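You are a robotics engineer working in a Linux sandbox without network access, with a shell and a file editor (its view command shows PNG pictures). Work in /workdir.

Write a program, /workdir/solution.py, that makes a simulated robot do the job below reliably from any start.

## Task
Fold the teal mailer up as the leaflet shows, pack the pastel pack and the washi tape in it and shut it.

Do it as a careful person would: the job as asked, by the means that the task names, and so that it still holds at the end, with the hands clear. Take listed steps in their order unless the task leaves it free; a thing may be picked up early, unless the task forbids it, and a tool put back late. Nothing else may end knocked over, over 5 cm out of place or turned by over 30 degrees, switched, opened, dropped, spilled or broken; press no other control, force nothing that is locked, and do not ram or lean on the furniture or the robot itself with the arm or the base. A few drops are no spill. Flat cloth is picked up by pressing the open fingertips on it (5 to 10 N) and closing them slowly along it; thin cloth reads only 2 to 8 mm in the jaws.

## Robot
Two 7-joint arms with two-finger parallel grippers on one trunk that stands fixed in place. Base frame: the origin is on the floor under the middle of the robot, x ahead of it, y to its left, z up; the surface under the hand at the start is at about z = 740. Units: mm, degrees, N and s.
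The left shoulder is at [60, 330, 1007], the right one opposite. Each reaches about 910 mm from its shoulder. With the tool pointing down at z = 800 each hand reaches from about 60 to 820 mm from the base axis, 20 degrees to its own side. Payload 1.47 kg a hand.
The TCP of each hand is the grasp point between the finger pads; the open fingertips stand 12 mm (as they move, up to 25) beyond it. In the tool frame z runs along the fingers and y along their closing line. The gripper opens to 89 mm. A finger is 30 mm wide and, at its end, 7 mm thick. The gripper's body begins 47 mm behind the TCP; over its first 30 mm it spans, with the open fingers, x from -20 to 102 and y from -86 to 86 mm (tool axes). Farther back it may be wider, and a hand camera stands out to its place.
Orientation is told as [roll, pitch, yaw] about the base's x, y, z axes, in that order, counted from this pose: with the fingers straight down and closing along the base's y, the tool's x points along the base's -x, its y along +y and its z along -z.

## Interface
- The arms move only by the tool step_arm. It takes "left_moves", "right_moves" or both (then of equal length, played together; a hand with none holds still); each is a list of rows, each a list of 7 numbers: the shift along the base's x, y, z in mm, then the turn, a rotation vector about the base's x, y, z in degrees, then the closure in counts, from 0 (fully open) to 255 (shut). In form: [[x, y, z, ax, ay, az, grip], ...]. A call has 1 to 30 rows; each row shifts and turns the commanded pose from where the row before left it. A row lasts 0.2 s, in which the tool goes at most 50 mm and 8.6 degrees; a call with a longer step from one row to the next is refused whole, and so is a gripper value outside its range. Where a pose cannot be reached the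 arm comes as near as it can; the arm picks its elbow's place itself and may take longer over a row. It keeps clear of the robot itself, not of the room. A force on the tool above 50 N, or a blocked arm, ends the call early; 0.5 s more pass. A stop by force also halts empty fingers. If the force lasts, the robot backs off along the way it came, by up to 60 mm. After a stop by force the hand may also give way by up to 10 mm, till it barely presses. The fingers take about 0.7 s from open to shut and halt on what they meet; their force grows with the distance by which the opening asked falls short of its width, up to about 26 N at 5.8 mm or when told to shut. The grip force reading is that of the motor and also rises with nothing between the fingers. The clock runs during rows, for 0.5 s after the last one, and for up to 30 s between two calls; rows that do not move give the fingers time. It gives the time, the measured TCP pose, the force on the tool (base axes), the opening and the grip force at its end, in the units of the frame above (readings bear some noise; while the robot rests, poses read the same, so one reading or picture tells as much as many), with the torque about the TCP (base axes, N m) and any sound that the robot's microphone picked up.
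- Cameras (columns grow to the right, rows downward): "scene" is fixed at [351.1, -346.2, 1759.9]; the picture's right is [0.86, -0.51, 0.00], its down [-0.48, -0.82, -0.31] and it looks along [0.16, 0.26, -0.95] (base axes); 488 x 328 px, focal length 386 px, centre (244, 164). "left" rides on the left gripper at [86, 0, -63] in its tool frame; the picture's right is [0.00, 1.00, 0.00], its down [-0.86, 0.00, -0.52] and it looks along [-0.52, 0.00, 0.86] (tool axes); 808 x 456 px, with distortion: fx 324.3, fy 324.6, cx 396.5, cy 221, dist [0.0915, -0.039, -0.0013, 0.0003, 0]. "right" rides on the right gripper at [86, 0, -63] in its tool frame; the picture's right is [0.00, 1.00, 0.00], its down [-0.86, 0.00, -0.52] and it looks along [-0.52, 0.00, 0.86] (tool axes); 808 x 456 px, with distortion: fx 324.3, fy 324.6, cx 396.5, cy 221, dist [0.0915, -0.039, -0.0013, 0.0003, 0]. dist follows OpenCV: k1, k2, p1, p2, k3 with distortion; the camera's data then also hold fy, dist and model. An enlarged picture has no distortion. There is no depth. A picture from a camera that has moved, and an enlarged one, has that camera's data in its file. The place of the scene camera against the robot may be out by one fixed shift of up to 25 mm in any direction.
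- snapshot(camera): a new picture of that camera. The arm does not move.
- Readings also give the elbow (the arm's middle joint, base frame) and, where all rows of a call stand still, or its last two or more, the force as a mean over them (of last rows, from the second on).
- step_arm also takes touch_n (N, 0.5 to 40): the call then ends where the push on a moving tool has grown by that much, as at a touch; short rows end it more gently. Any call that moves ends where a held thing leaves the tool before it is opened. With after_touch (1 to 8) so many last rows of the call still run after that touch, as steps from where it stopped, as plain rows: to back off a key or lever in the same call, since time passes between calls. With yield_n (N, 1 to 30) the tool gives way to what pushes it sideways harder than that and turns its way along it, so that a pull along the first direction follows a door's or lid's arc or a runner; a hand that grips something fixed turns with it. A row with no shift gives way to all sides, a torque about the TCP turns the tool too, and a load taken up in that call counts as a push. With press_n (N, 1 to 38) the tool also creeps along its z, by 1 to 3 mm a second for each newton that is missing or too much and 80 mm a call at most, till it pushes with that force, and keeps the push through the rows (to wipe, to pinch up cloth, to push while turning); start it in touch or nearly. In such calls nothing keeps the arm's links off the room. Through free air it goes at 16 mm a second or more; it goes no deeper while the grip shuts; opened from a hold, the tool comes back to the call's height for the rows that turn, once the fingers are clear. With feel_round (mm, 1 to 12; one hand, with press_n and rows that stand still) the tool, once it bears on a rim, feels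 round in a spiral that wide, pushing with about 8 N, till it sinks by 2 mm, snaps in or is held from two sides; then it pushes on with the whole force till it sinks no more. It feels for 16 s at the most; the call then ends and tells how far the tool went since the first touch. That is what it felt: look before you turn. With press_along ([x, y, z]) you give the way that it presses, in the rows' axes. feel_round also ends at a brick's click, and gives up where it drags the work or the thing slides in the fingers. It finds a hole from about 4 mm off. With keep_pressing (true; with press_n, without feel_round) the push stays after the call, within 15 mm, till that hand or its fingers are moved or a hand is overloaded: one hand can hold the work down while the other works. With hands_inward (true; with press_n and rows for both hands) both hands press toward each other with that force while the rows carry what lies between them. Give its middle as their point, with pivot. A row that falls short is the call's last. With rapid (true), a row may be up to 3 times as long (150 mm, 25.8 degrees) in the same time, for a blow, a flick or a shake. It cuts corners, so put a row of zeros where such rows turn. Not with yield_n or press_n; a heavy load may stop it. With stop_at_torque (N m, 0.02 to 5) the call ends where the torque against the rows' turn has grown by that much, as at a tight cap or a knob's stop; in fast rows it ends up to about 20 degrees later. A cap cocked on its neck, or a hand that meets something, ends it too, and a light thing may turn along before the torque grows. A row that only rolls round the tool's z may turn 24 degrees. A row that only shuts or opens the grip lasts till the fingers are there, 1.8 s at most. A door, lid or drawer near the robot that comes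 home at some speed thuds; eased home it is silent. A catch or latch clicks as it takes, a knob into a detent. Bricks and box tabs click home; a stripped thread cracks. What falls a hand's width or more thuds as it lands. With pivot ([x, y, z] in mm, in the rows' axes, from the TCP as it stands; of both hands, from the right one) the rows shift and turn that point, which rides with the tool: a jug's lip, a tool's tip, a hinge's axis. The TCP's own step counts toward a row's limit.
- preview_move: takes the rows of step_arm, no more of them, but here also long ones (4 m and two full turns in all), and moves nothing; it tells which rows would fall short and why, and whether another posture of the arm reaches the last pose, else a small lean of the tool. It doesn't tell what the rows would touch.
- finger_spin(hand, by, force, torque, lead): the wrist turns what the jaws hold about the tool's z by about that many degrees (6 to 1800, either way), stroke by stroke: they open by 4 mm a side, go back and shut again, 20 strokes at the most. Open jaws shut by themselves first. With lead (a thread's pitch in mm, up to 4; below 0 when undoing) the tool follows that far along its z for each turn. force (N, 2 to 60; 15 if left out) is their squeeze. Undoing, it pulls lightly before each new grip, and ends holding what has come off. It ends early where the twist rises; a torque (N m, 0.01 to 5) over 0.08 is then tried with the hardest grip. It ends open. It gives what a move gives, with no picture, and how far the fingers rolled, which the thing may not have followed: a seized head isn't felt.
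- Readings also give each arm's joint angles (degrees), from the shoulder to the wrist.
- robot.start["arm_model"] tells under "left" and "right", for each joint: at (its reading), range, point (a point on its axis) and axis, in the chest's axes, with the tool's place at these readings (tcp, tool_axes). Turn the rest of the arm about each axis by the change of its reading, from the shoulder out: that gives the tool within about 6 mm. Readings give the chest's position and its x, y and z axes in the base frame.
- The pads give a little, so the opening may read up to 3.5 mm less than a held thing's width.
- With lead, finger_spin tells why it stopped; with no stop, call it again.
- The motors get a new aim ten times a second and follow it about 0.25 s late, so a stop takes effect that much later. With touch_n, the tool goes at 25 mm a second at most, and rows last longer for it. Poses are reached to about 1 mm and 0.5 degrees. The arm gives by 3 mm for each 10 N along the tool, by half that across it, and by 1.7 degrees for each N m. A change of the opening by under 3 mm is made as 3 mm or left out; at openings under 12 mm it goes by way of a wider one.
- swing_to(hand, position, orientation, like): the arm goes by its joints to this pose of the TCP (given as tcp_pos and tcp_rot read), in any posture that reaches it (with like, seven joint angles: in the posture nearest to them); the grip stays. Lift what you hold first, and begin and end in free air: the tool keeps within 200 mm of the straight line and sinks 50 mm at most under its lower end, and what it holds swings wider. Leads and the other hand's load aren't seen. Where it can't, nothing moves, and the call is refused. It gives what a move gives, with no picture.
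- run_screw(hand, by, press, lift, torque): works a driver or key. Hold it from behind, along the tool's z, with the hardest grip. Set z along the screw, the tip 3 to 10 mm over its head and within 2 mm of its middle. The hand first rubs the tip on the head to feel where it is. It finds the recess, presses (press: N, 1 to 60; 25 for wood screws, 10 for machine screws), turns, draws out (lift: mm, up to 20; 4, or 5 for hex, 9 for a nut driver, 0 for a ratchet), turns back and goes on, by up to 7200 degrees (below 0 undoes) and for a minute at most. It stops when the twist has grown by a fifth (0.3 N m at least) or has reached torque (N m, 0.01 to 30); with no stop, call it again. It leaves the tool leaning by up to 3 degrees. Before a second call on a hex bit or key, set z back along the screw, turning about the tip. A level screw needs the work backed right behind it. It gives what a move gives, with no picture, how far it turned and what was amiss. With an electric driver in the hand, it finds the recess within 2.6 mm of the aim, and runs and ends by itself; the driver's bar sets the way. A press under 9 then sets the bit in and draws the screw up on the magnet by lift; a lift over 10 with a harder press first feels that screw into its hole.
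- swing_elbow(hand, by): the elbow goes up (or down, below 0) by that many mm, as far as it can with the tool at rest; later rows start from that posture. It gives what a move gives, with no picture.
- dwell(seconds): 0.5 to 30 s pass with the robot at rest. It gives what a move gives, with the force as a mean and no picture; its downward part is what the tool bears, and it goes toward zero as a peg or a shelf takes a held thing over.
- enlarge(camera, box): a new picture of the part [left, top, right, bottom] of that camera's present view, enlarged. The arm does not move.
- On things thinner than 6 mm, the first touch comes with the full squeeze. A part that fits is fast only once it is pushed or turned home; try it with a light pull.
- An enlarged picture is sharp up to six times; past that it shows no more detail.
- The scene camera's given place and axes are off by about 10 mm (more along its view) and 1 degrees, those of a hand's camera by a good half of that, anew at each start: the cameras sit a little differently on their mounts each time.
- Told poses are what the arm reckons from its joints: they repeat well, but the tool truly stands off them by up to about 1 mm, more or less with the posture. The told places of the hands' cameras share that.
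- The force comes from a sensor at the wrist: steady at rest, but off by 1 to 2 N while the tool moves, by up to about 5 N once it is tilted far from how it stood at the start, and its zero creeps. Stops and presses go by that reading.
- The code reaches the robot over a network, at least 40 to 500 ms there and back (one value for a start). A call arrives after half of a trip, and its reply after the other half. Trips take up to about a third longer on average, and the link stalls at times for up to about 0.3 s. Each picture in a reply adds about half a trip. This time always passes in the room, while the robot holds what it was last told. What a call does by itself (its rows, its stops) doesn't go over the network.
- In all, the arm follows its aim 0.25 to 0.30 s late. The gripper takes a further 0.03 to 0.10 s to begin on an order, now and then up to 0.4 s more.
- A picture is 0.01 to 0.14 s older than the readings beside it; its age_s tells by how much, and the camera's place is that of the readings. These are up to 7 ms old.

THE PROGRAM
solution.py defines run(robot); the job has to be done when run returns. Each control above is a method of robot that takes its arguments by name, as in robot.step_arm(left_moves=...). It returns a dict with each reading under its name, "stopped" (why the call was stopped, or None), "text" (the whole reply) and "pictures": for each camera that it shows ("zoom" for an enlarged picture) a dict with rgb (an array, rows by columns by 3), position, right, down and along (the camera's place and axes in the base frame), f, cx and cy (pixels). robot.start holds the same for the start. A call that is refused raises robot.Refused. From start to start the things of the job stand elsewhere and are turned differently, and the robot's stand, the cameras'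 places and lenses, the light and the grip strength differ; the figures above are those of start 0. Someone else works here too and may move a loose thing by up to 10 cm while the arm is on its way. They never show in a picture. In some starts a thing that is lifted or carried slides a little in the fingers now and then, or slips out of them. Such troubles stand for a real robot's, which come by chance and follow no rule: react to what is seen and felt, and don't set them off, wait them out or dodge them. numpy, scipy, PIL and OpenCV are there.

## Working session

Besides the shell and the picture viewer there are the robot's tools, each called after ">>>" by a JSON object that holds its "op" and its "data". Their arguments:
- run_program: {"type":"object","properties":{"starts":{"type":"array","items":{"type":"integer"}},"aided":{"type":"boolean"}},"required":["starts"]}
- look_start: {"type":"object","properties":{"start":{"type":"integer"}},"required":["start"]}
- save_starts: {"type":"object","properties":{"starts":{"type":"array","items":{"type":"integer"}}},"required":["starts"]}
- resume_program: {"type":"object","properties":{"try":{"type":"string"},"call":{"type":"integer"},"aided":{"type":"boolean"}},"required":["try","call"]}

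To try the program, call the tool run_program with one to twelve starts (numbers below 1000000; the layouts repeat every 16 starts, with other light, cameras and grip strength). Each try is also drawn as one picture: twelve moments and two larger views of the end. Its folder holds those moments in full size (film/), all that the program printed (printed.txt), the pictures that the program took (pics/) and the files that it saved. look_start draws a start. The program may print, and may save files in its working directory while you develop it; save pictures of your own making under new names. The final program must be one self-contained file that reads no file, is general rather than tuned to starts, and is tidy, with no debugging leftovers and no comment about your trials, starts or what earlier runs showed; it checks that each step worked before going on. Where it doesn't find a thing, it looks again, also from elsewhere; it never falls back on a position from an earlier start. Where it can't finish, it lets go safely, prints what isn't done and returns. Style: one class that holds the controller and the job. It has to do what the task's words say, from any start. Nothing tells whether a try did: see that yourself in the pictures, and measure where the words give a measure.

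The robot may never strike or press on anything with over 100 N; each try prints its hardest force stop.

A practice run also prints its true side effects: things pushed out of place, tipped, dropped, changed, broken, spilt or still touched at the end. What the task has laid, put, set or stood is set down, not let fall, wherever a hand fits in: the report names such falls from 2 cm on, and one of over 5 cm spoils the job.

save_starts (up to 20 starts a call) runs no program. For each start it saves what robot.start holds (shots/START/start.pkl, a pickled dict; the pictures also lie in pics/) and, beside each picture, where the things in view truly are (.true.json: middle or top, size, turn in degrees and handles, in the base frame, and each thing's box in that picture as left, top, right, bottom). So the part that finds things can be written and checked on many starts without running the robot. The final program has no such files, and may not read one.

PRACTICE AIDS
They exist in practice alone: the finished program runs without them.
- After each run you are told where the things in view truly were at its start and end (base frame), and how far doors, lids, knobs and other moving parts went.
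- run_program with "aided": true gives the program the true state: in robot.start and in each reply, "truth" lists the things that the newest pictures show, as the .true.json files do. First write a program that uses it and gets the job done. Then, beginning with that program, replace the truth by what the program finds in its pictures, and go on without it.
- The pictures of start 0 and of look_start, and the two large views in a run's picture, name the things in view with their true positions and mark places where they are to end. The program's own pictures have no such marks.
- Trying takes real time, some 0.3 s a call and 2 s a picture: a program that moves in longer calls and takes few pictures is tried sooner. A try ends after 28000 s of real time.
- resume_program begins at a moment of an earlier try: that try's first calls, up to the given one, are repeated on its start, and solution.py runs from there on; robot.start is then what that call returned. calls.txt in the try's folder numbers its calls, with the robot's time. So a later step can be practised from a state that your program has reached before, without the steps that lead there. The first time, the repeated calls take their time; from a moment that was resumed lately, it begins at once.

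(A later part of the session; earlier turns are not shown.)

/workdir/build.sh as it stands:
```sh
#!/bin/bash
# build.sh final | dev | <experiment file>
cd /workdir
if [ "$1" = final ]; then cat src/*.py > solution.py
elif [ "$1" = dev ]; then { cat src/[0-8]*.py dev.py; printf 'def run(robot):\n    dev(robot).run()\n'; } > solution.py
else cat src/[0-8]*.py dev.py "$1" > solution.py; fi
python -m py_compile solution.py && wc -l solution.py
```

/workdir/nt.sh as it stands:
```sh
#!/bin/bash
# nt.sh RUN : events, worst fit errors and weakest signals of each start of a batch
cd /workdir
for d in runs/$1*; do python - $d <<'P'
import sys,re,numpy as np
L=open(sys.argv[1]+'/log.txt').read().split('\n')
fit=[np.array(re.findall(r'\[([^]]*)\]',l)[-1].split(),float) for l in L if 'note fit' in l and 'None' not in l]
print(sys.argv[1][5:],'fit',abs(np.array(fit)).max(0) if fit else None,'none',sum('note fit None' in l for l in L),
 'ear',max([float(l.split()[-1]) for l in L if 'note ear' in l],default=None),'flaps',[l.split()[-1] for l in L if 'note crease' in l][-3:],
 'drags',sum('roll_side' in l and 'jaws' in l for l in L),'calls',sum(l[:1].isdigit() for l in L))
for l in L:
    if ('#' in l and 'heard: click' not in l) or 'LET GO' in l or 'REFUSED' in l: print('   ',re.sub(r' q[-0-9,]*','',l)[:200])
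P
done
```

>>> {"op": "run_program", "data": {"starts": [86,87,91,92,95,97], "aided": true}}

```text
start 86: the program ran to its end; ended at 541 s after 250 calls; force stops 0; side effects: none; picture: runs/073_start86/film.png
truly, at the start (base frame, mm): teal mailer middle [578.0, 28.0, 741.0], turned -54.0 degrees; pastel pack middle [531.0, 381.0, 749.0], turned 167.0 degrees; teal mailer inside top [582.0, 30.0, 743.0], turned -54.0 degrees; washi tape middle [543.0, -285.0, 749.0], turned -82.0 degrees; teal mailer left inner wall middle [460.0, 189.0, 741.0], turned to 0.0 degrees (shut 90.0, open 0.0); teal mailer left wall top middle [481.0, 161.0, 741.0], turned to 0.0 degrees (shut 90.0, open 0.0); teal mailer left outer wall middle [501.0, 133.0, 741.0], turned to 0.0 degrees (shut 90.0, open 0.0); teal mailer left back ear middle [580.0, 181.0, 741.0], turned to 0.0 degrees (shut 90.0, open 0.0); teal mailer left front ear middle [432.0, 72.0, 741.0], turned to -0.0 degrees (shut 90.0, open 0.0); teal mailer left lid wing middle [662.0, 227.0, 741.0], turned to 0.0 degrees (shut 90.0, open 0.0); teal mailer back wall middle [654.0, 83.0, 741.0], turned to -0.0 degrees (shut 90.0, open 0.0); teal mailer right front ear middle [577.0, -125.0, 741.0], turned to -0.0 degrees (shut 90.0, open 0.0); teal mailer front wall middle [504.0, -27.0, 741.0], turned to 0.0 degrees (shut 90.0, open 0.0); teal mailer lid middle [727.0, 137.0, 741.0], turned to -0.0 degrees (shut 90.0, open 0.0); teal mailer right outer wall middle [656.0, -77.0, 741.0], turned to 0.0 degrees (shut 90.0, open 0.0); teal mailer right wall top middle [676.0, -105.0, 741.0], turned to 0.0 degrees (shut 90.0, open 0.0)
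truly, at the end (base frame, mm): teal mailer middle [477.0, -44.0, 741.0], turned -89.0 degrees; pastel pack middle [478.0, 8.0, 752.0], turned 91.0 degrees; teal mailer inside top [481.0, -44.0, 743.0], turned -89.0 degrees; washi tape middle [470.0, -63.0, 752.0], turned -48.0 degrees; teal mailer left wall top middle [475.0, 51.0, 804.0], turned to 93.0 degrees (shut 90.0, open 0.0); teal mailer left lid wing middle [476.0, 43.0, 779.0], turned to 89.0 degrees (shut 90.0, open 0.0); teal mailer left outer wall middle [475.0, 54.0, 773.0], turned to 89.6 degrees (shut 90.0, open 0.0); teal mailer left inner wall middle [475.0, 47.0, 773.0], turned to 86.4 degrees (shut 90.0, open 0.0); teal mailer right wall top middle [479.0, -139.0, 804.0], turned to 92.3 degrees (shut 90.0, open 0.0); teal mailer front wall middle [415.0, -46.0, 773.0], turned to 89.4 degrees (shut 90.0, open 0.0); teal mailer tuck flap middle [419.0, -46.0, 772.0], turned to 88.1 degrees (shut 90.0, open 0.0); teal mailer lid middle [478.0, -44.0, 802.0], turned to 91.4 degrees (shut 90.0, open 0.0); teal mailer right outer wall middle [479.0, -143.0, 773.0], turned to 89.6 degrees (shut 90.0, open 0.0); teal mailer right lid wing middle [480.0, -131.0, 779.0], turned to 90.3 degrees (shut 90.0, open 0.0); teal mailer right inner wall middle [479.0, -136.0, 773.0], turned to 87.0 degrees (shut 90.0, open 0.0); teal mailer back wall middle [538.0, -43.0, 773.0], turned to 90.8 degrees (shut 90.0, open 0.0)
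truly, parts that move: teal mailer left inner wall turns from 90 (shut) to 0 (open) degrees: 0 at the start, 0 to 108.9 on the way, 86.4 at the end; teal mailer left wall top turns from 90 (shut) to 0 (open) degrees: 0 at the start, 0 to 99.6 on the way, 93 at the end; teal mailer left outer wall turns from 90 (shut) to 0 (open) degrees: 0 at the start, -1.7 to 90.5 on the way, 89.6 at the end; teal mailer left back ear turns from 90 (shut) to 0 (open) degrees: 0 at the start, 0 to 147.8 on the way, 89.6 at the end; teal mailer left front ear turns from 90 (shut) to 0 (open) degrees: -0 at the start, -0 to 153.9 on the way, 89.5 at the end; teal mailer left lid wing turns from 90 (shut) to 0 (open) degrees: 0 at the start, -0.3 to 153.4 on the way, 89 at the end; teal mailer back wall turns from 90 (shut) to 0 (open) degrees: -0 at the start, -0 to 130.9 on the way, 90.8 at the end; teal mailer right front ear turns from 90 (shut) to 0 (open) degrees: -0 at the start, -0 to 153.7 on the way, 89.5 at the end
The mailer is folded, packed and shut.

start 87: the program ran to its end; ended at 565 s after 251 calls; force stops 0; side effects: none; picture: runs/073_start87/film.png
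truly, at the start (base frame, mm): teal mailer middle [596.0, 192.0, 741.0], turned -161.0 degrees; pastel pack middle [484.0, 427.0, 749.0], turned -148.0 degrees; teal mailer inside top [597.0, 188.0, 743.0], turned -161.0 degrees; washi tape middle [479.0, -213.0, 749.0], turned -104.0 degrees; teal mailer right lid wing middle [553.0, -20.0, 741.0], turned to 0.0 degrees (shut 90.0, open 0.0); teal mailer right back ear middle [511.0, 65.0, 741.0], turned to 0.0 degrees (shut 90.0, open 0.0); teal mailer right front ear middle [450.0, 238.0, 741.0], turned to -0.0 degrees (shut 90.0, open 0.0); teal mailer right inner wall middle [408.0, 126.0, 741.0], turned to 0.0 degrees (shut 90.0, open 0.0); teal mailer right wall top middle [440.0, 137.0, 741.0], turned to 0.0 degrees (shut 90.0, open 0.0); teal mailer lid middle [657.0, 18.0, 741.0], turned to 0.0 degrees (shut 90.0, open 0.0); teal mailer front wall middle [565.0, 279.0, 741.0], turned to 0.0 degrees (shut 90.0, open 0.0); teal mailer right outer wall middle [473.0, 149.0, 741.0], turned to 0.0 degrees (shut 90.0, open 0.0); teal mailer tuck flap middle [686.0, -65.0, 741.0], turned to -0.0 degrees (shut 90.0, open 0.0); teal mailer back wall middle [627.0, 104.0, 741.0], turned to -0.0 degrees (shut 90.0, open 0.0); teal mailer left front ear middle [681.0, 319.0, 741.0], turned to -0.0 degrees (shut 90.0, open 0.0); teal mailer left lid wing middle [762.0, 53.0, 741.0], turned to 0.0 degrees (shut 90.0, open 0.0)
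truly, at the end (base frame, mm): teal mailer middle [478.0, -42.0, 741.0], turned -90.0 degrees; pastel pack middle [475.0, 10.0, 752.0], turned 90.0 degrees; teal mailer inside top [482.0, -42.0, 743.0], turned -90.0 degrees; washi tape middle [469.0, -58.0, 752.0], turned -75.0 degrees; teal mailer left wall top middle [478.0, 53.0, 805.0], turned to 89.5 degrees (shut 90.0, open 0.0); teal mailer left lid wing middle [479.0, 45.0, 779.0], turned to 89.1 degrees (shut 90.0, open 0.0); teal mailer left outer wall middle [478.0, 56.0, 773.0], turned to 89.6 degrees (shut 90.0, open 0.0); teal mailer left inner wall middle [478.0, 49.0, 774.0], turned to 89.9 degrees (shut 90.0, open 0.0); teal mailer right wall top middle [479.0, -137.0, 804.0], turned to 92.3 degrees (shut 90.0, open 0.0); teal mailer front wall middle [416.0, -42.0, 773.0], turned to 89.4 degrees (shut 90.0, open 0.0); teal mailer tuck flap middle [420.0, -42.0, 772.0], turned to 88.1 degrees (shut 90.0, open 0.0); teal mailer lid middle [479.0, -42.0, 802.0], turned to 91.5 degrees (shut 90.0, open 0.0); teal mailer right outer wall middle [479.0, -141.0, 773.0], turned to 89.6 degrees (shut 90.0, open 0.0); teal mailer right lid wing middle [479.0, -129.0, 779.0], turned to 90.4 degrees (shut 90.0, open 0.0); teal mailer right inner wall middle [479.0, -134.0, 773.0], turned to 87.1 degrees (shut 90.0, open 0.0); teal mailer back wall middle [539.0, -42.0, 773.0], turned to 90.7 degrees (shut 90.0, open 0.0)
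truly, parts that move: teal mailer right lid wing turns from 90 (shut) to 0 (open) degrees: 0 at the start, 0 to 157.6 on the way, 90.4 at the end; teal mailer right back ear turns from 90 (shut) to 0 (open) degrees: 0 at the start, 0 to 151.1 on the way, 89.6 at the end; teal mailer right front ear turns from 90 (shut) to 0 (open) degrees: -0 at the start, -0 to 155.5 on the way, 89.5 at the end; teal mailer right inner wall turns from 90 (shut) to 0 (open) degrees: 0 at the start, 0 to 109.5 on the way, 87.1 at the end; teal mailer right wall top turns from 90 (shut) to 0 (open) degrees: 0 at the start, 0 to 97.9 on the way, 92.3 at the end; teal mailer lid turns from 90 (shut) to 0 (open) degrees: 0 at the start, -2.7 to 91.5 on the way, 91.5 at the end; teal mailer front wall turns from 90 (shut) to 0 (open) degrees: 0 at the start, -30.2 to 120.8 on the way, 89.4 at the end; teal mailer right outer wall turns from 90 (shut) to 0 (open) degrees: 0 at the start, -0.1 to 90.5 on the way, 89.6 at the end
The mailer is folded, packed and shut.

start 91: the program ran to its end; ended at 568 s after 264 calls; force stops 0; side effects: none; picture: runs/073_start91/film.png
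truly, at the start (base frame, mm): teal mailer middle [552.0, 21.0, 741.0], turned -25.0 degrees; pastel pack middle [525.0, 309.0, 749.0], turned 105.0 degrees; teal mailer inside top [553.0, 25.0, 743.0], turned -25.0 degrees; washi tape middle [569.0, -293.0, 749.0], turned -125.0 degrees; teal mailer left back ear middle [480.0, 156.0, 741.0], turned to 0.0 degrees (shut 90.0, open 0.0); teal mailer left inner wall middle [371.0, 106.0, 741.0], turned to 0.0 degrees (shut 90.0, open 0.0); teal mailer left wall top middle [402.0, 92.0, 741.0], turned to 0.0 degrees (shut 90.0, open 0.0); teal mailer left lid wing middle [531.0, 236.0, 741.0], turned to 0.0 degrees (shut 90.0, open 0.0); teal mailer left outer wall middle [434.0, 77.0, 741.0], turned to 0.0 degrees (shut 90.0, open 0.0); teal mailer front wall middle [512.0, -63.0, 741.0], turned to 0.0 degrees (shut 90.0, open 0.0); teal mailer back wall middle [591.0, 106.0, 741.0], turned to -0.0 degrees (shut 90.0, open 0.0); teal mailer left front ear middle [402.0, -10.0, 741.0], turned to -0.0 degrees (shut 90.0, open 0.0); teal mailer lid middle [630.0, 188.0, 741.0], turned to 0.0 degrees (shut 90.0, open 0.0); teal mailer right front ear middle [623.0, -114.0, 741.0], turned to -0.0 degrees (shut 90.0, open 0.0); teal mailer tuck flap middle [668.0, 268.0, 741.0], turned to -0.0 degrees (shut 90.0, open 0.0); teal mailer right outer wall middle [669.0, -34.0, 741.0], turned to 0.0 degrees (shut 90.0, open 0.0)
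truly, at the end (base frame, mm): teal mailer middle [479.0, -42.0, 741.0], turned -91.0 degrees; pastel pack middle [482.0, 11.0, 752.0], turned 89.0 degrees; teal mailer inside top [483.0, -42.0, 743.0], turned -91.0 degrees; washi tape middle [468.0, -59.0, 752.0], turned -97.0 degrees; teal mailer left wall top middle [480.0, 54.0, 804.0], turned to 90.5 degrees (shut 90.0, open 0.0); teal mailer left lid wing middle [481.0, 46.0, 779.0], turned to 89.0 degrees (shut 90.0, open 0.0); teal mailer left outer wall middle [480.0, 57.0, 773.0], turned to 89.6 degrees (shut 90.0, open 0.0); teal mailer left inner wall middle [480.0, 50.0, 773.0], turned to 88.8 degrees (shut 90.0, open 0.0); teal mailer right wall top middle [478.0, -137.0, 804.0], turned to 92.5 degrees (shut 90.0, open 0.0); teal mailer front wall middle [417.0, -41.0, 773.0], turned to 89.4 degrees (shut 90.0, open 0.0); teal mailer tuck flap middle [420.0, -41.0, 772.0], turned to 88.1 degrees (shut 90.0, open 0.0); teal mailer lid middle [480.0, -42.0, 802.0], turned to 91.5 degrees (shut 90.0, open 0.0); teal mailer right outer wall middle [478.0, -140.0, 773.0], turned to 89.6 degrees (shut 90.0, open 0.0); teal mailer right lid wing middle [479.0, -128.0, 779.0], turned to 91.3 degrees (shut 90.0, open 0.0); teal mailer right inner wall middle [478.0, -133.0, 773.0], turned to 86.9 degrees (shut 90.0, open 0.0); teal mailer back wall middle [540.0, -42.0, 773.0], turned to 90.7 degrees (shut 90.0, open 0.0)
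truly, parts that move: teal mailer left back ear turns from 90 (shut) to 0 (open) degrees: 0 at the start, 0 to 147.6 on the way, 89.5 at the end; teal mailer left inner wall turns from 90 (shut) to 0 (open) degrees: 0 at the start, 0 to 108.8 on the way, 88.8 at the end; teal mailer left wall top turns from 90 (shut) to 0 (open) degrees: 0 at the start, 0 to 99.5 on the way, 90.5 at the end; teal mailer left lid wing turns from 90 (shut) to 0 (open) degrees: 0 at the start, -0.4 to 149.8 on the way, 89 at the end; teal mailer left outer wall turns from 90 (shut) to 0 (open) degrees: 0 at the start, -2 to 90.5 on the way, 89.6 at the end; teal mailer front wall turns from 90 (shut) to 0 (open) degrees: 0 at the start, -32.4 to 120.3 on the way, 89.4 at the end; teal mailer back wall turns from 90 (shut) to 0 (open) degrees: -0 at the start, -0 to 130.2 on the way, 90.7 at the end; teal mailer left front ear turns from 90 (shut) to 0 (open) degrees: -0 at the start, -0 to 155 on the way, 89.5 at the end
The mailer is folded, packed and shut.

start 92: the program ran to its end; ended at 514 s after 234 calls; force stops 0; side effects: none; picture: runs/073_start92/film.png
truly, at the start (base frame, mm): teal mailer middle [499.0, -70.0, 741.0], turned -113.0 degrees; pastel pack middle [458.0, 292.0, 749.0], turned 122.0 degrees; teal mailer inside top [502.0, -71.0, 743.0], turned -113.0 degrees; washi tape middle [463.0, -376.0, 749.0], turned -82.0 degrees; teal mailer right back ear middle [536.0, -218.0, 741.0], turned to 0.0 degrees (shut 90.0, open 0.0); teal mailer right lid wing middle [627.0, -243.0, 741.0], turned to 0.0 degrees (shut 90.0, open 0.0); teal mailer right inner wall middle [422.0, -254.0, 741.0], turned to 0.0 degrees (shut 90.0, open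 0.0); teal mailer right wall top middle [435.0, -222.0, 741.0], turned to 0.0 degrees (shut 90.0, open 0.0); teal mailer right outer wall middle [449.0, -190.0, 741.0], turned to 0.0 degrees (shut 90.0, open 0.0); teal mailer left front ear middle [461.0, 78.0, 741.0], turned to -0.0 degrees (shut 90.0, open 0.0); teal mailer back wall middle [585.0, -106.0, 741.0], turned to -0.0 degrees (shut 90.0, open 0.0); teal mailer left inner wall middle [575.0, 114.0, 741.0], turned to 0.0 degrees (shut 90.0, open 0.0); teal mailer left wall top middle [562.0, 82.0, 741.0], turned to 0.0 degrees (shut 90.0, open 0.0); teal mailer lid middle [669.0, -141.0, 741.0], turned to -0.0 degrees (shut 90.0, open 0.0); teal mailer left outer wall middle [549.0, 50.0, 741.0], turned to 0.0 degrees (shut 90.0, open 0.0); teal mailer right front ear middle [367.0, -148.0, 741.0], turned to -0.0 degrees (shut 90.0, open 0.0)
truly, at the end (base frame, mm): teal mailer middle [480.0, -47.0, 741.0], turned -89.0 degrees; pastel pack middle [484.0, 4.0, 752.0], turned 89.0 degrees; teal mailer inside top [484.0, -47.0, 743.0], turned -89.0 degrees; washi tape middle [468.0, -66.0, 752.0], turned -51.0 degrees; teal mailer left wall top middle [479.0, 48.0, 804.0], turned to 92.8 degrees (shut 90.0, open 0.0); teal mailer left lid wing middle [479.0, 40.0, 779.0], turned to 89.0 degrees (shut 90.0, open 0.0); teal mailer left outer wall middle [479.0, 51.0, 773.0], turned to 89.6 degrees (shut 90.0, open 0.0); teal mailer left inner wall middle [479.0, 44.0, 773.0], turned to 86.6 degrees (shut 90.0, open 0.0); teal mailer right wall top middle [481.0, -143.0, 804.0], turned to 92.2 degrees (shut 90.0, open 0.0); teal mailer front wall middle [418.0, -48.0, 773.0], turned to 89.4 degrees (shut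 90.0, open 0.0); teal mailer tuck flap middle [421.0, -48.0, 772.0], turned to 88.3 degrees (shut 90.0, open 0.0); teal mailer lid middle [480.0, -47.0, 802.0], turned to 91.3 degrees (shut 90.0, open 0.0); teal mailer right outer wall middle [481.0, -146.0, 773.0], turned to 89.6 degrees (shut 90.0, open 0.0); teal mailer right lid wing middle [481.0, -134.0, 779.0], turned to 91.3 degrees (shut 90.0, open 0.0); teal mailer right inner wall middle [481.0, -139.0, 773.0], turned to 87.2 degrees (shut 90.0, open 0.0); teal mailer back wall middle [541.0, -47.0, 773.0], turned to 90.9 degrees (shut 90.0, open 0.0)
truly, parts that move: teal mailer right back ear turns from 90 (shut) to 0 (open) degrees: 0 at the start, 0 to 152.9 on the way, 89.6 at the end; teal mailer right lid wing turns from 90 (shut) to 0 (open) degrees: 0 at the start, 0 to 159 on the way, 91.3 at the end; teal mailer right inner wall turns from 90 (shut) to 0 (open) degrees: 0 at the start, 0 to 109.3 on the way, 87.2 at the end; teal mailer right wall top turns from 90 (shut) to 0 (open) degrees: 0 at the start, 0 to 99.7 on the way, 92.2 at the end; teal mailer right outer wall turns from 90 (shut) to 0 (open) degrees: 0 at the start, -0.5 to 90.5 on the way, 89.6 at the end; teal mailer left front ear turns from 90 (shut) to 0 (open) degrees: -0 at the start, -0 to 158.4 on the way, 89.5 at the end; teal mailer back wall turns from 90 (shut) to 0 (open) degrees: -0 at the start, -0 to 129.9 on the way, 90.9 at the end; teal mailer left inner wall turns from 90 (shut) to 0 (open) degrees: 0 at the start, 0 to 110.4 on the way, 86.6 at the end
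The mailer is folded, packed and shut.

start 95: the program ran to its end; ended at 661 s after 274 calls; force stops 0; side effects: none; picture: runs/073_start95/film.png
truly, at the start (base frame, mm): teal mailer middle [588.0, 35.0, 741.0], turned 157.0 degrees; pastel pack middle [541.0, 246.0, 749.0], turned -2.0 degrees; teal mailer inside top [586.0, 31.0, 743.0], turned 157.0 degrees; washi tape middle [465.0, -354.0, 749.0], turned -114.0 degrees; teal mailer left lid wing middle [616.0, -179.0, 741.0], turned to 0.0 degrees (shut 90.0, open 0.0); teal mailer right front ear middle [511.0, 167.0, 741.0], turned to -0.0 degrees (shut 90.0, open 0.0); teal mailer tuck flap middle [480.0, -215.0, 741.0], turned to -0.0 degrees (shut 90.0, open 0.0); teal mailer lid middle [515.0, -135.0, 741.0], turned to 0.0 degrees (shut 90.0, open 0.0); teal mailer right wall top middle [436.0, 100.0, 741.0], turned to 0.0 degrees (shut 90.0, open 0.0); teal mailer right inner wall middle [405.0, 113.0, 741.0], turned to 0.0 degrees (shut 90.0, open 0.0); teal mailer right outer wall middle [468.0, 86.0, 741.0], turned to 0.0 degrees (shut 90.0, open 0.0); teal mailer left back ear middle [664.0, -98.0, 741.0], turned to 0.0 degrees (shut 90.0, open 0.0); teal mailer front wall middle [624.0, 120.0, 741.0], turned to 0.0 degrees (shut 90.0, open 0.0); teal mailer back wall middle [551.0, -51.0, 741.0], turned to -0.0 degrees (shut 90.0, open 0.0); teal mailer right lid wing middle [413.0, -92.0, 741.0], turned to 0.0 degrees (shut 90.0, open 0.0); teal mailer right back ear middle [439.0, -1.0, 741.0], turned to 0.0 degrees (shut 90.0, open 0.0)
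truly, at the end (base frame, mm): teal mailer middle [481.0, -43.0, 741.0], turned -90.0 degrees; pastel pack middle [484.0, 9.0, 752.0], turned -91.0 degrees; teal mailer inside top [485.0, -43.0, 743.0], turned -90.0 degrees; washi tape middle [471.0, -61.0, 752.0], turned -84.0 degrees; teal mailer left wall top middle [481.0, 52.0, 805.0], turned to 89.4 degrees (shut 90.0, open 0.0); teal mailer left lid wing middle [482.0, 44.0, 779.0], turned to 89.1 degrees (shut 90.0, open 0.0); teal mailer left outer wall middle [481.0, 55.0, 773.0], turned to 89.6 degrees (shut 90.0, open 0.0); teal mailer left inner wall middle [481.0, 48.0, 774.0], turned to 90.0 degrees (shut 90.0, open 0.0); teal mailer right wall top middle [480.0, -139.0, 804.0], turned to 92.2 degrees (shut 90.0, open 0.0); teal mailer front wall middle [419.0, -43.0, 773.0], turned to 89.3 degrees (shut 90.0, open 0.0); teal mailer tuck flap middle [422.0, -43.0, 772.0], turned to 88.1 degrees (shut 90.0, open 0.0); teal mailer lid middle [481.0, -43.0, 802.0], turned to 91.5 degrees (shut 90.0, open 0.0); teal mailer right outer wall middle [480.0, -142.0, 773.0], turned to 89.6 degrees (shut 90.0, open 0.0); teal mailer right lid wing middle [481.0, -130.0, 779.0], turned to 91.9 degrees (shut 90.0, open 0.0); teal mailer right inner wall middle [480.0, -135.0, 773.0], turned to 87.2 degrees (shut 90.0, open 0.0); teal mailer back wall middle [542.0, -44.0, 773.0], turned to 90.7 degrees (shut 90.0, open 0.0)
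truly, parts that move: teal mailer left lid wing turns from 90 (shut) to 0 (open) degrees: 0 at the start, -0.4 to 152 on the way, 89.1 at the end; teal mailer right front ear turns from 90 (shut) to 0 (open) degrees: -0 at the start, -0 to 151.6 on the way, 89.5 at the end; teal mailer tuck flap turns from 90 (shut) to 0 (open) degrees: -0 at the start, -0 to 131.8 on the way, 88.1 at the end; teal mailer lid turns from 90 (shut) to 0 (open) degrees: 0 at the start, -2.6 to 91.5 on the way, 91.5 at the end; teal mailer right wall top turns from 90 (shut) to 0 (open) degrees: 0 at the start, 0 to 99.7 on the way, 92.2 at the end; teal mailer right inner wall turns from 90 (shut) to 0 (open) degrees: 0 at the start, 0 to 108.9 on the way, 87.2 at the end; teal mailer right outer wall turns from 90 (shut) to 0 (open) degrees: 0 at the start, -1.4 to 90.5 on the way, 89.6 at the end; teal mailer left back ear turns from 90 (shut) to 0 (open) degrees: 0 at the start, 0 to 148.5 on the way, 89.5 at the end
The mailer is folded, packed and shut.

start 97: the program ran to its end; ended at 556 s after 251 calls; force stops 0; side effects: none; picture: runs/073_start97/film.png
truly, at the start (base frame, mm): teal mailer middle [590.0, 5.0, 741.0], turned -155.0 degrees; pastel pack middle [549.0, 251.0, 749.0], turned -122.0 degrees; teal mailer inside top [592.0, 1.0, 743.0], turned -155.0 degrees; washi tape middle [471.0, -342.0, 749.0], turned -107.0 degrees; teal mailer right inner wall middle [410.0, -80.0, 741.0], turned to 0.0 degrees (shut 90.0, open 0.0); teal mailer right back ear middle [518.0, -131.0, 741.0], turned to 0.0 degrees (shut 90.0, open 0.0); teal mailer right wall top middle [441.0, -66.0, 741.0], turned to 0.0 degrees (shut 90.0, open 0.0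); teal mailer right front ear middle [440.0, 35.0, 741.0], turned to -0.0 degrees (shut 90.0, open 0.0); teal mailer front wall middle [550.0, 88.0, 741.0], turned to 0.0 degrees (shut 90.0, open 0.0); teal mailer right outer wall middle [472.0, -51.0, 741.0], turned to 0.0 degrees (shut 90.0, open 0.0); teal mailer right lid wing middle [569.0, -210.0, 741.0], turned to 0.0 degrees (shut 90.0, open 0.0); teal mailer left front ear middle [661.0, 140.0, 741.0], turned to -0.0 degrees (shut 90.0, open 0.0); teal mailer back wall middle [630.0, -80.0, 741.0], turned to -0.0 degrees (shut 90.0, open 0.0); teal mailer lid middle [669.0, -162.0, 741.0], turned to 0.0 degrees (shut 90.0, open 0.0); teal mailer tuck flap middle [706.0, -242.0, 741.0], turned to -0.0 degrees (shut 90.0, open 0.0); teal mailer left outer wall middle [708.0, 60.0, 741.0], turned to 0.0 degrees (shut 90.0, open 0.0)
truly, at the end (base frame, mm): teal mailer middle [480.0, -45.0, 741.0], turned -91.0 degrees; pastel pack middle [487.0, 7.0, 752.0], turned 88.0 degrees; teal mailer inside top [484.0, -45.0, 743.0], turned -91.0 degrees; washi tape middle [471.0, -64.0, 752.0], turned -78.0 degrees; teal mailer left wall top middle [482.0, 50.0, 805.0], turned to 89.7 degrees (shut 90.0, open 0.0); teal mailer left lid wing middle [483.0, 42.0, 779.0], turned to 89.1 degrees (shut 90.0, open 0.0); teal mailer left outer wall middle [482.0, 53.0, 773.0], turned to 89.6 degrees (shut 90.0, open 0.0); teal mailer left inner wall middle [482.0, 46.0, 774.0], turned to 89.7 degrees (shut 90.0, open 0.0); teal mailer right wall top middle [478.0, -140.0, 804.0], turned to 92.3 degrees (shut 90.0, open 0.0); teal mailer front wall middle [419.0, -44.0, 773.0], turned to 89.4 degrees (shut 90.0, open 0.0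); teal mailer tuck flap middle [422.0, -44.0, 772.0], turned to 88.1 degrees (shut 90.0, open 0.0); teal mailer lid middle [481.0, -45.0, 802.0], turned to 91.5 degrees (shut 90.0, open 0.0); teal mailer right outer wall middle [478.0, -144.0, 773.0], turned to 89.6 degrees (shut 90.0, open 0.0); teal mailer right lid wing middle [479.0, -132.0, 779.0], turned to 90.8 degrees (shut 90.0, open 0.0); teal mailer right inner wall middle [479.0, -136.0, 773.0], turned to 87.0 degrees (shut 90.0, open 0.0); teal mailer back wall middle [541.0, -46.0, 773.0], turned to 90.7 degrees (shut 90.0, open 0.0)
truly, parts that move: teal mailer right inner wall turns from 90 (shut) to 0 (open) degrees: 0 at the start, 0 to 110.3 on the way, 87 at the end; teal mailer right back ear turns from 90 (shut) to 0 (open) degrees: 0 at the start, 0 to 152.3 on the way, 89.6 at the end; teal mailer right wall top turns from 90 (shut) to 0 (open) degrees: 0 at the start, 0 to 99.3 on the way, 92.3 at the end; teal mailer right front ear turns from 90 (shut) to 0 (open) degrees: -0 at the start, -0 to 154.4 on the way, 89.5 at the end; teal mailer front wall turns from 90 (shut) to 0 (open) degrees: 0 at the start, -29.8 to 120 on the way, 89.4 at the end; teal mailer right outer wall turns from 90 (shut) to 0 (open) degrees: 0 at the start, -1.2 to 90.6 on the way, 89.6 at the end; teal mailer right lid wing turns from 90 (shut) to 0 (open) degrees: 0 at the start, 0 to 158.8 on the way, 90.8 at the end; teal mailer left front ear turns from 90 (shut) to 0 (open) degrees: -0 at the start, -0 to 155.9 on the way, 89.5 at the end
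The mailer is folded, packed and shut.
```

```bash
cd /workdir && ./nt.sh 073
```

```text
073_start86 fit [1.2 1.6 1. ] none 0 ear -1.0 flaps ['3.09', '1.53', '1.36'] drags 2 calls 225
073_start87 fit [1.6 1.3 0.5] none 0 ear -1.0 flaps ['3.62', '3.71', '1.91'] drags 2 calls 226
073_start91 fit [1.6 0.5 0.4] none 0 ear -0.85 flaps ['2.61', '2.44', '1.5'] drags 2 calls 238
    163 t347 roll_side:851<step:1146 L 68,-5,16 F-1.1,-0.2,1.3 w40.0 | d-1,0,0 liw=53 #stopped in row 4 (left hand): the held thing left the tool; the commanded pose is now the measured one
073_start92 fit [0.8 1.  0.6] none 0 ear -0.87 flaps ['3.26', '2.99', '1.42'] drags 2 calls 210
073_start95 fit [1.  0.6 0.6] none 0 ear -0.76 flaps ['3.05', '2.69', '1.94'] drags 2 calls 244
073_start97 fit [1.9 2.4 0.8] none 0 ear -1.0 flaps ['3.43', '1.95', '1.27'] drags 2 calls 226
```

```bash
cd /workdir && ls pics | head -30; ls runs | head -8; ls runs/001*/pics | head -20; find . -name "*zoom*.png" | head
```

```text
a.png
all_scene.png
b.png
leaf.png
m.png
m2.png
m_top.png
top00.png
top01.png
top02.png
top03.png
top04.png
top05.png
top06.png
top07.png
top08.png
top09.png
top10.png
top11.png
top12.png
top13.png
top14.png
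top15.png
002_start1
003_start1
004_start1
005_start1
006_start5
007_start5
008_start5
009_start5
./runs/005_start1/pics/035_zoom.png
./runs/005_start1/pics/042_zoom.png
./runs/005_start1/pics/038_zoom.png
./runs/005_start1/pics/031_zoom.png
./runs/004_start1/pics/011_zoom.png
./runs/004_start1/pics/021_zoom.png
./runs/004_start1/pics/016_zoom.png
./runs/004_start1/pics/025_zoom.png
./runs/003_start1/pics/004_zoom.png
./runs/003_start1/pics/005_zoom.pngls: cannot access 'runs/001*/pics': No such file or directory
```

View /workdir/pics/leaf.png

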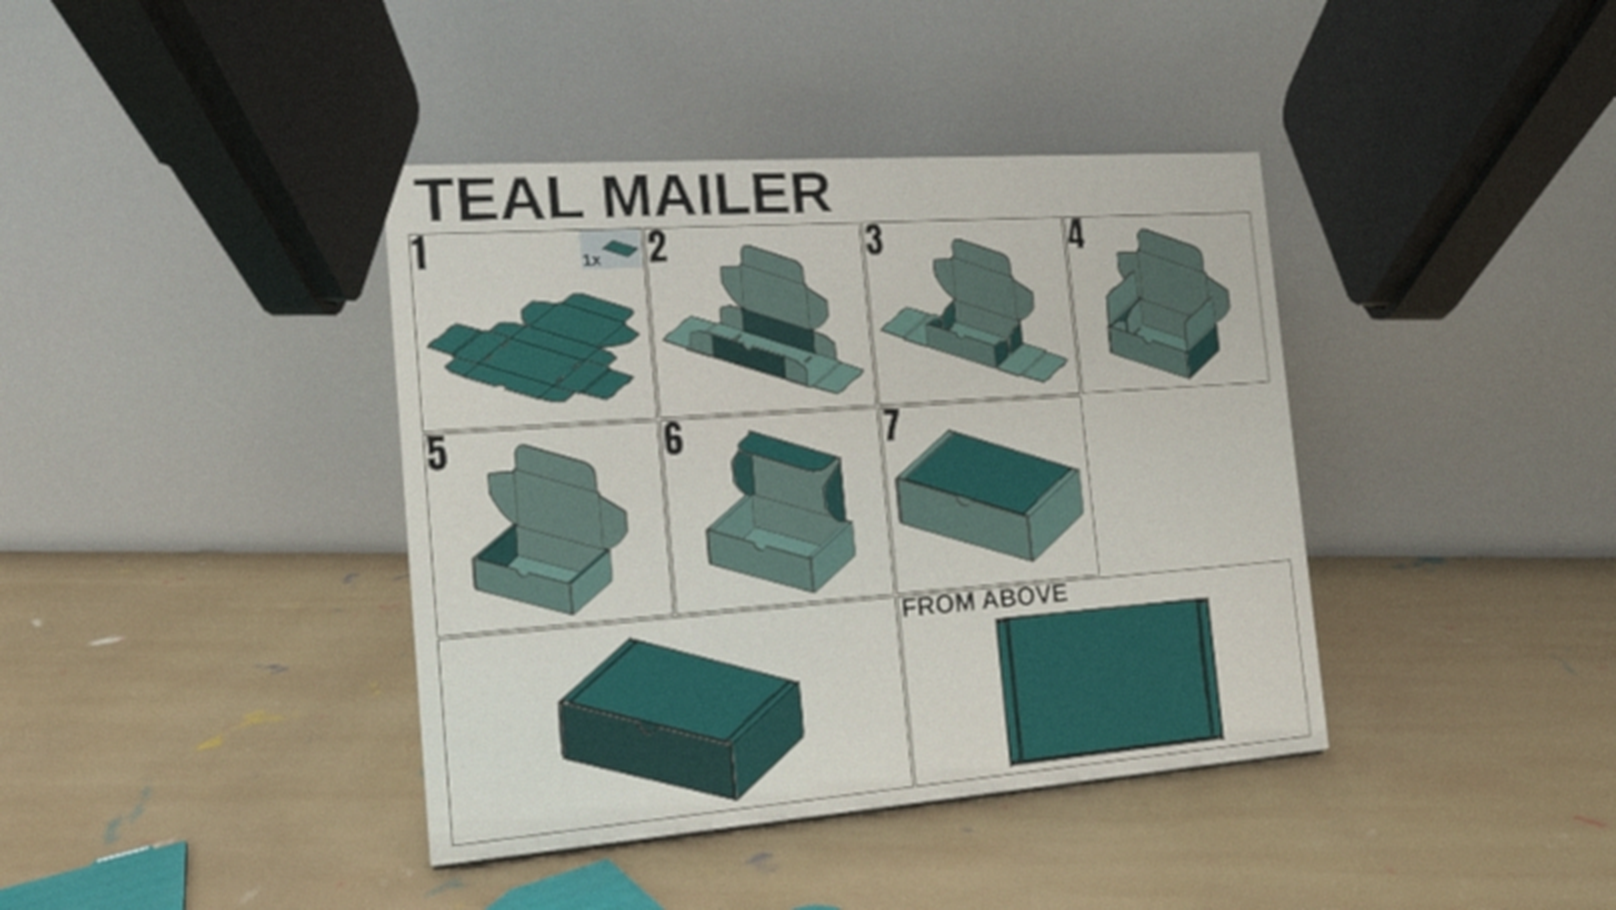

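```bash
cd /workdir && cp -r src src_bak073 && ./build.sh final && python -m pyflakes solution.py; grep -n -E "open\(|truth|pickle|import|print\(" solution.py; awk 'length>120' solution.py | wc -l; tail -25 solution.py
```

```text
1085 solution.py
7:from contextlib import suppress
9:import cv2
10:import numpy as np
11:from scipy.optimize import least_squares, minimize
12:from scipy.spatial.transform import Rotation
351:                print(f"Trying again: {trouble}.")
1079:                print(f"Giving up: {trouble}. Not done: {', '.join(name for name, *_ in steps[done:])}.")
1081:        print("The mailer is folded, packed and shut.")
0
        self.move(lid, way(z=110), step=10)
        self.wait(3)
        self.move(lid, way(v=-30), way(z=85))
        z = self.feel_down(lid, 55, push=1.5)
        self.move(lid, way(z=200), way(200))
        self.check(z is not None and z < 69, "the lid does not stay shut")

    # ------------------------------------------------------------------ the job

    def run(self):
        steps = [("lay the mailer out", self.take_blank, 3), ("fold the box", self.fold_box, 1),
                 ("pack the things", self.pack_things, 5), ("fold the lid's flaps", self.fold_lid_flaps, 2),
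                 ("shut the lid", self.shut_lid, 3)]
        for done, (_, step, tries) in enumerate(steps):
            try:
                self.attempt(step, tries=tries)
            except (RuntimeError, self.robot.Refused) as trouble:
                self.let_go()
                print(f"Giving up: {trouble}. Not done: {', '.join(name for name, *_ in steps[done:])}.")
                return
        print("The mailer is folded, packed and shut.")


def run(robot):
    MailerJob(robot).run()
python3.13: No module named pyflakes
```

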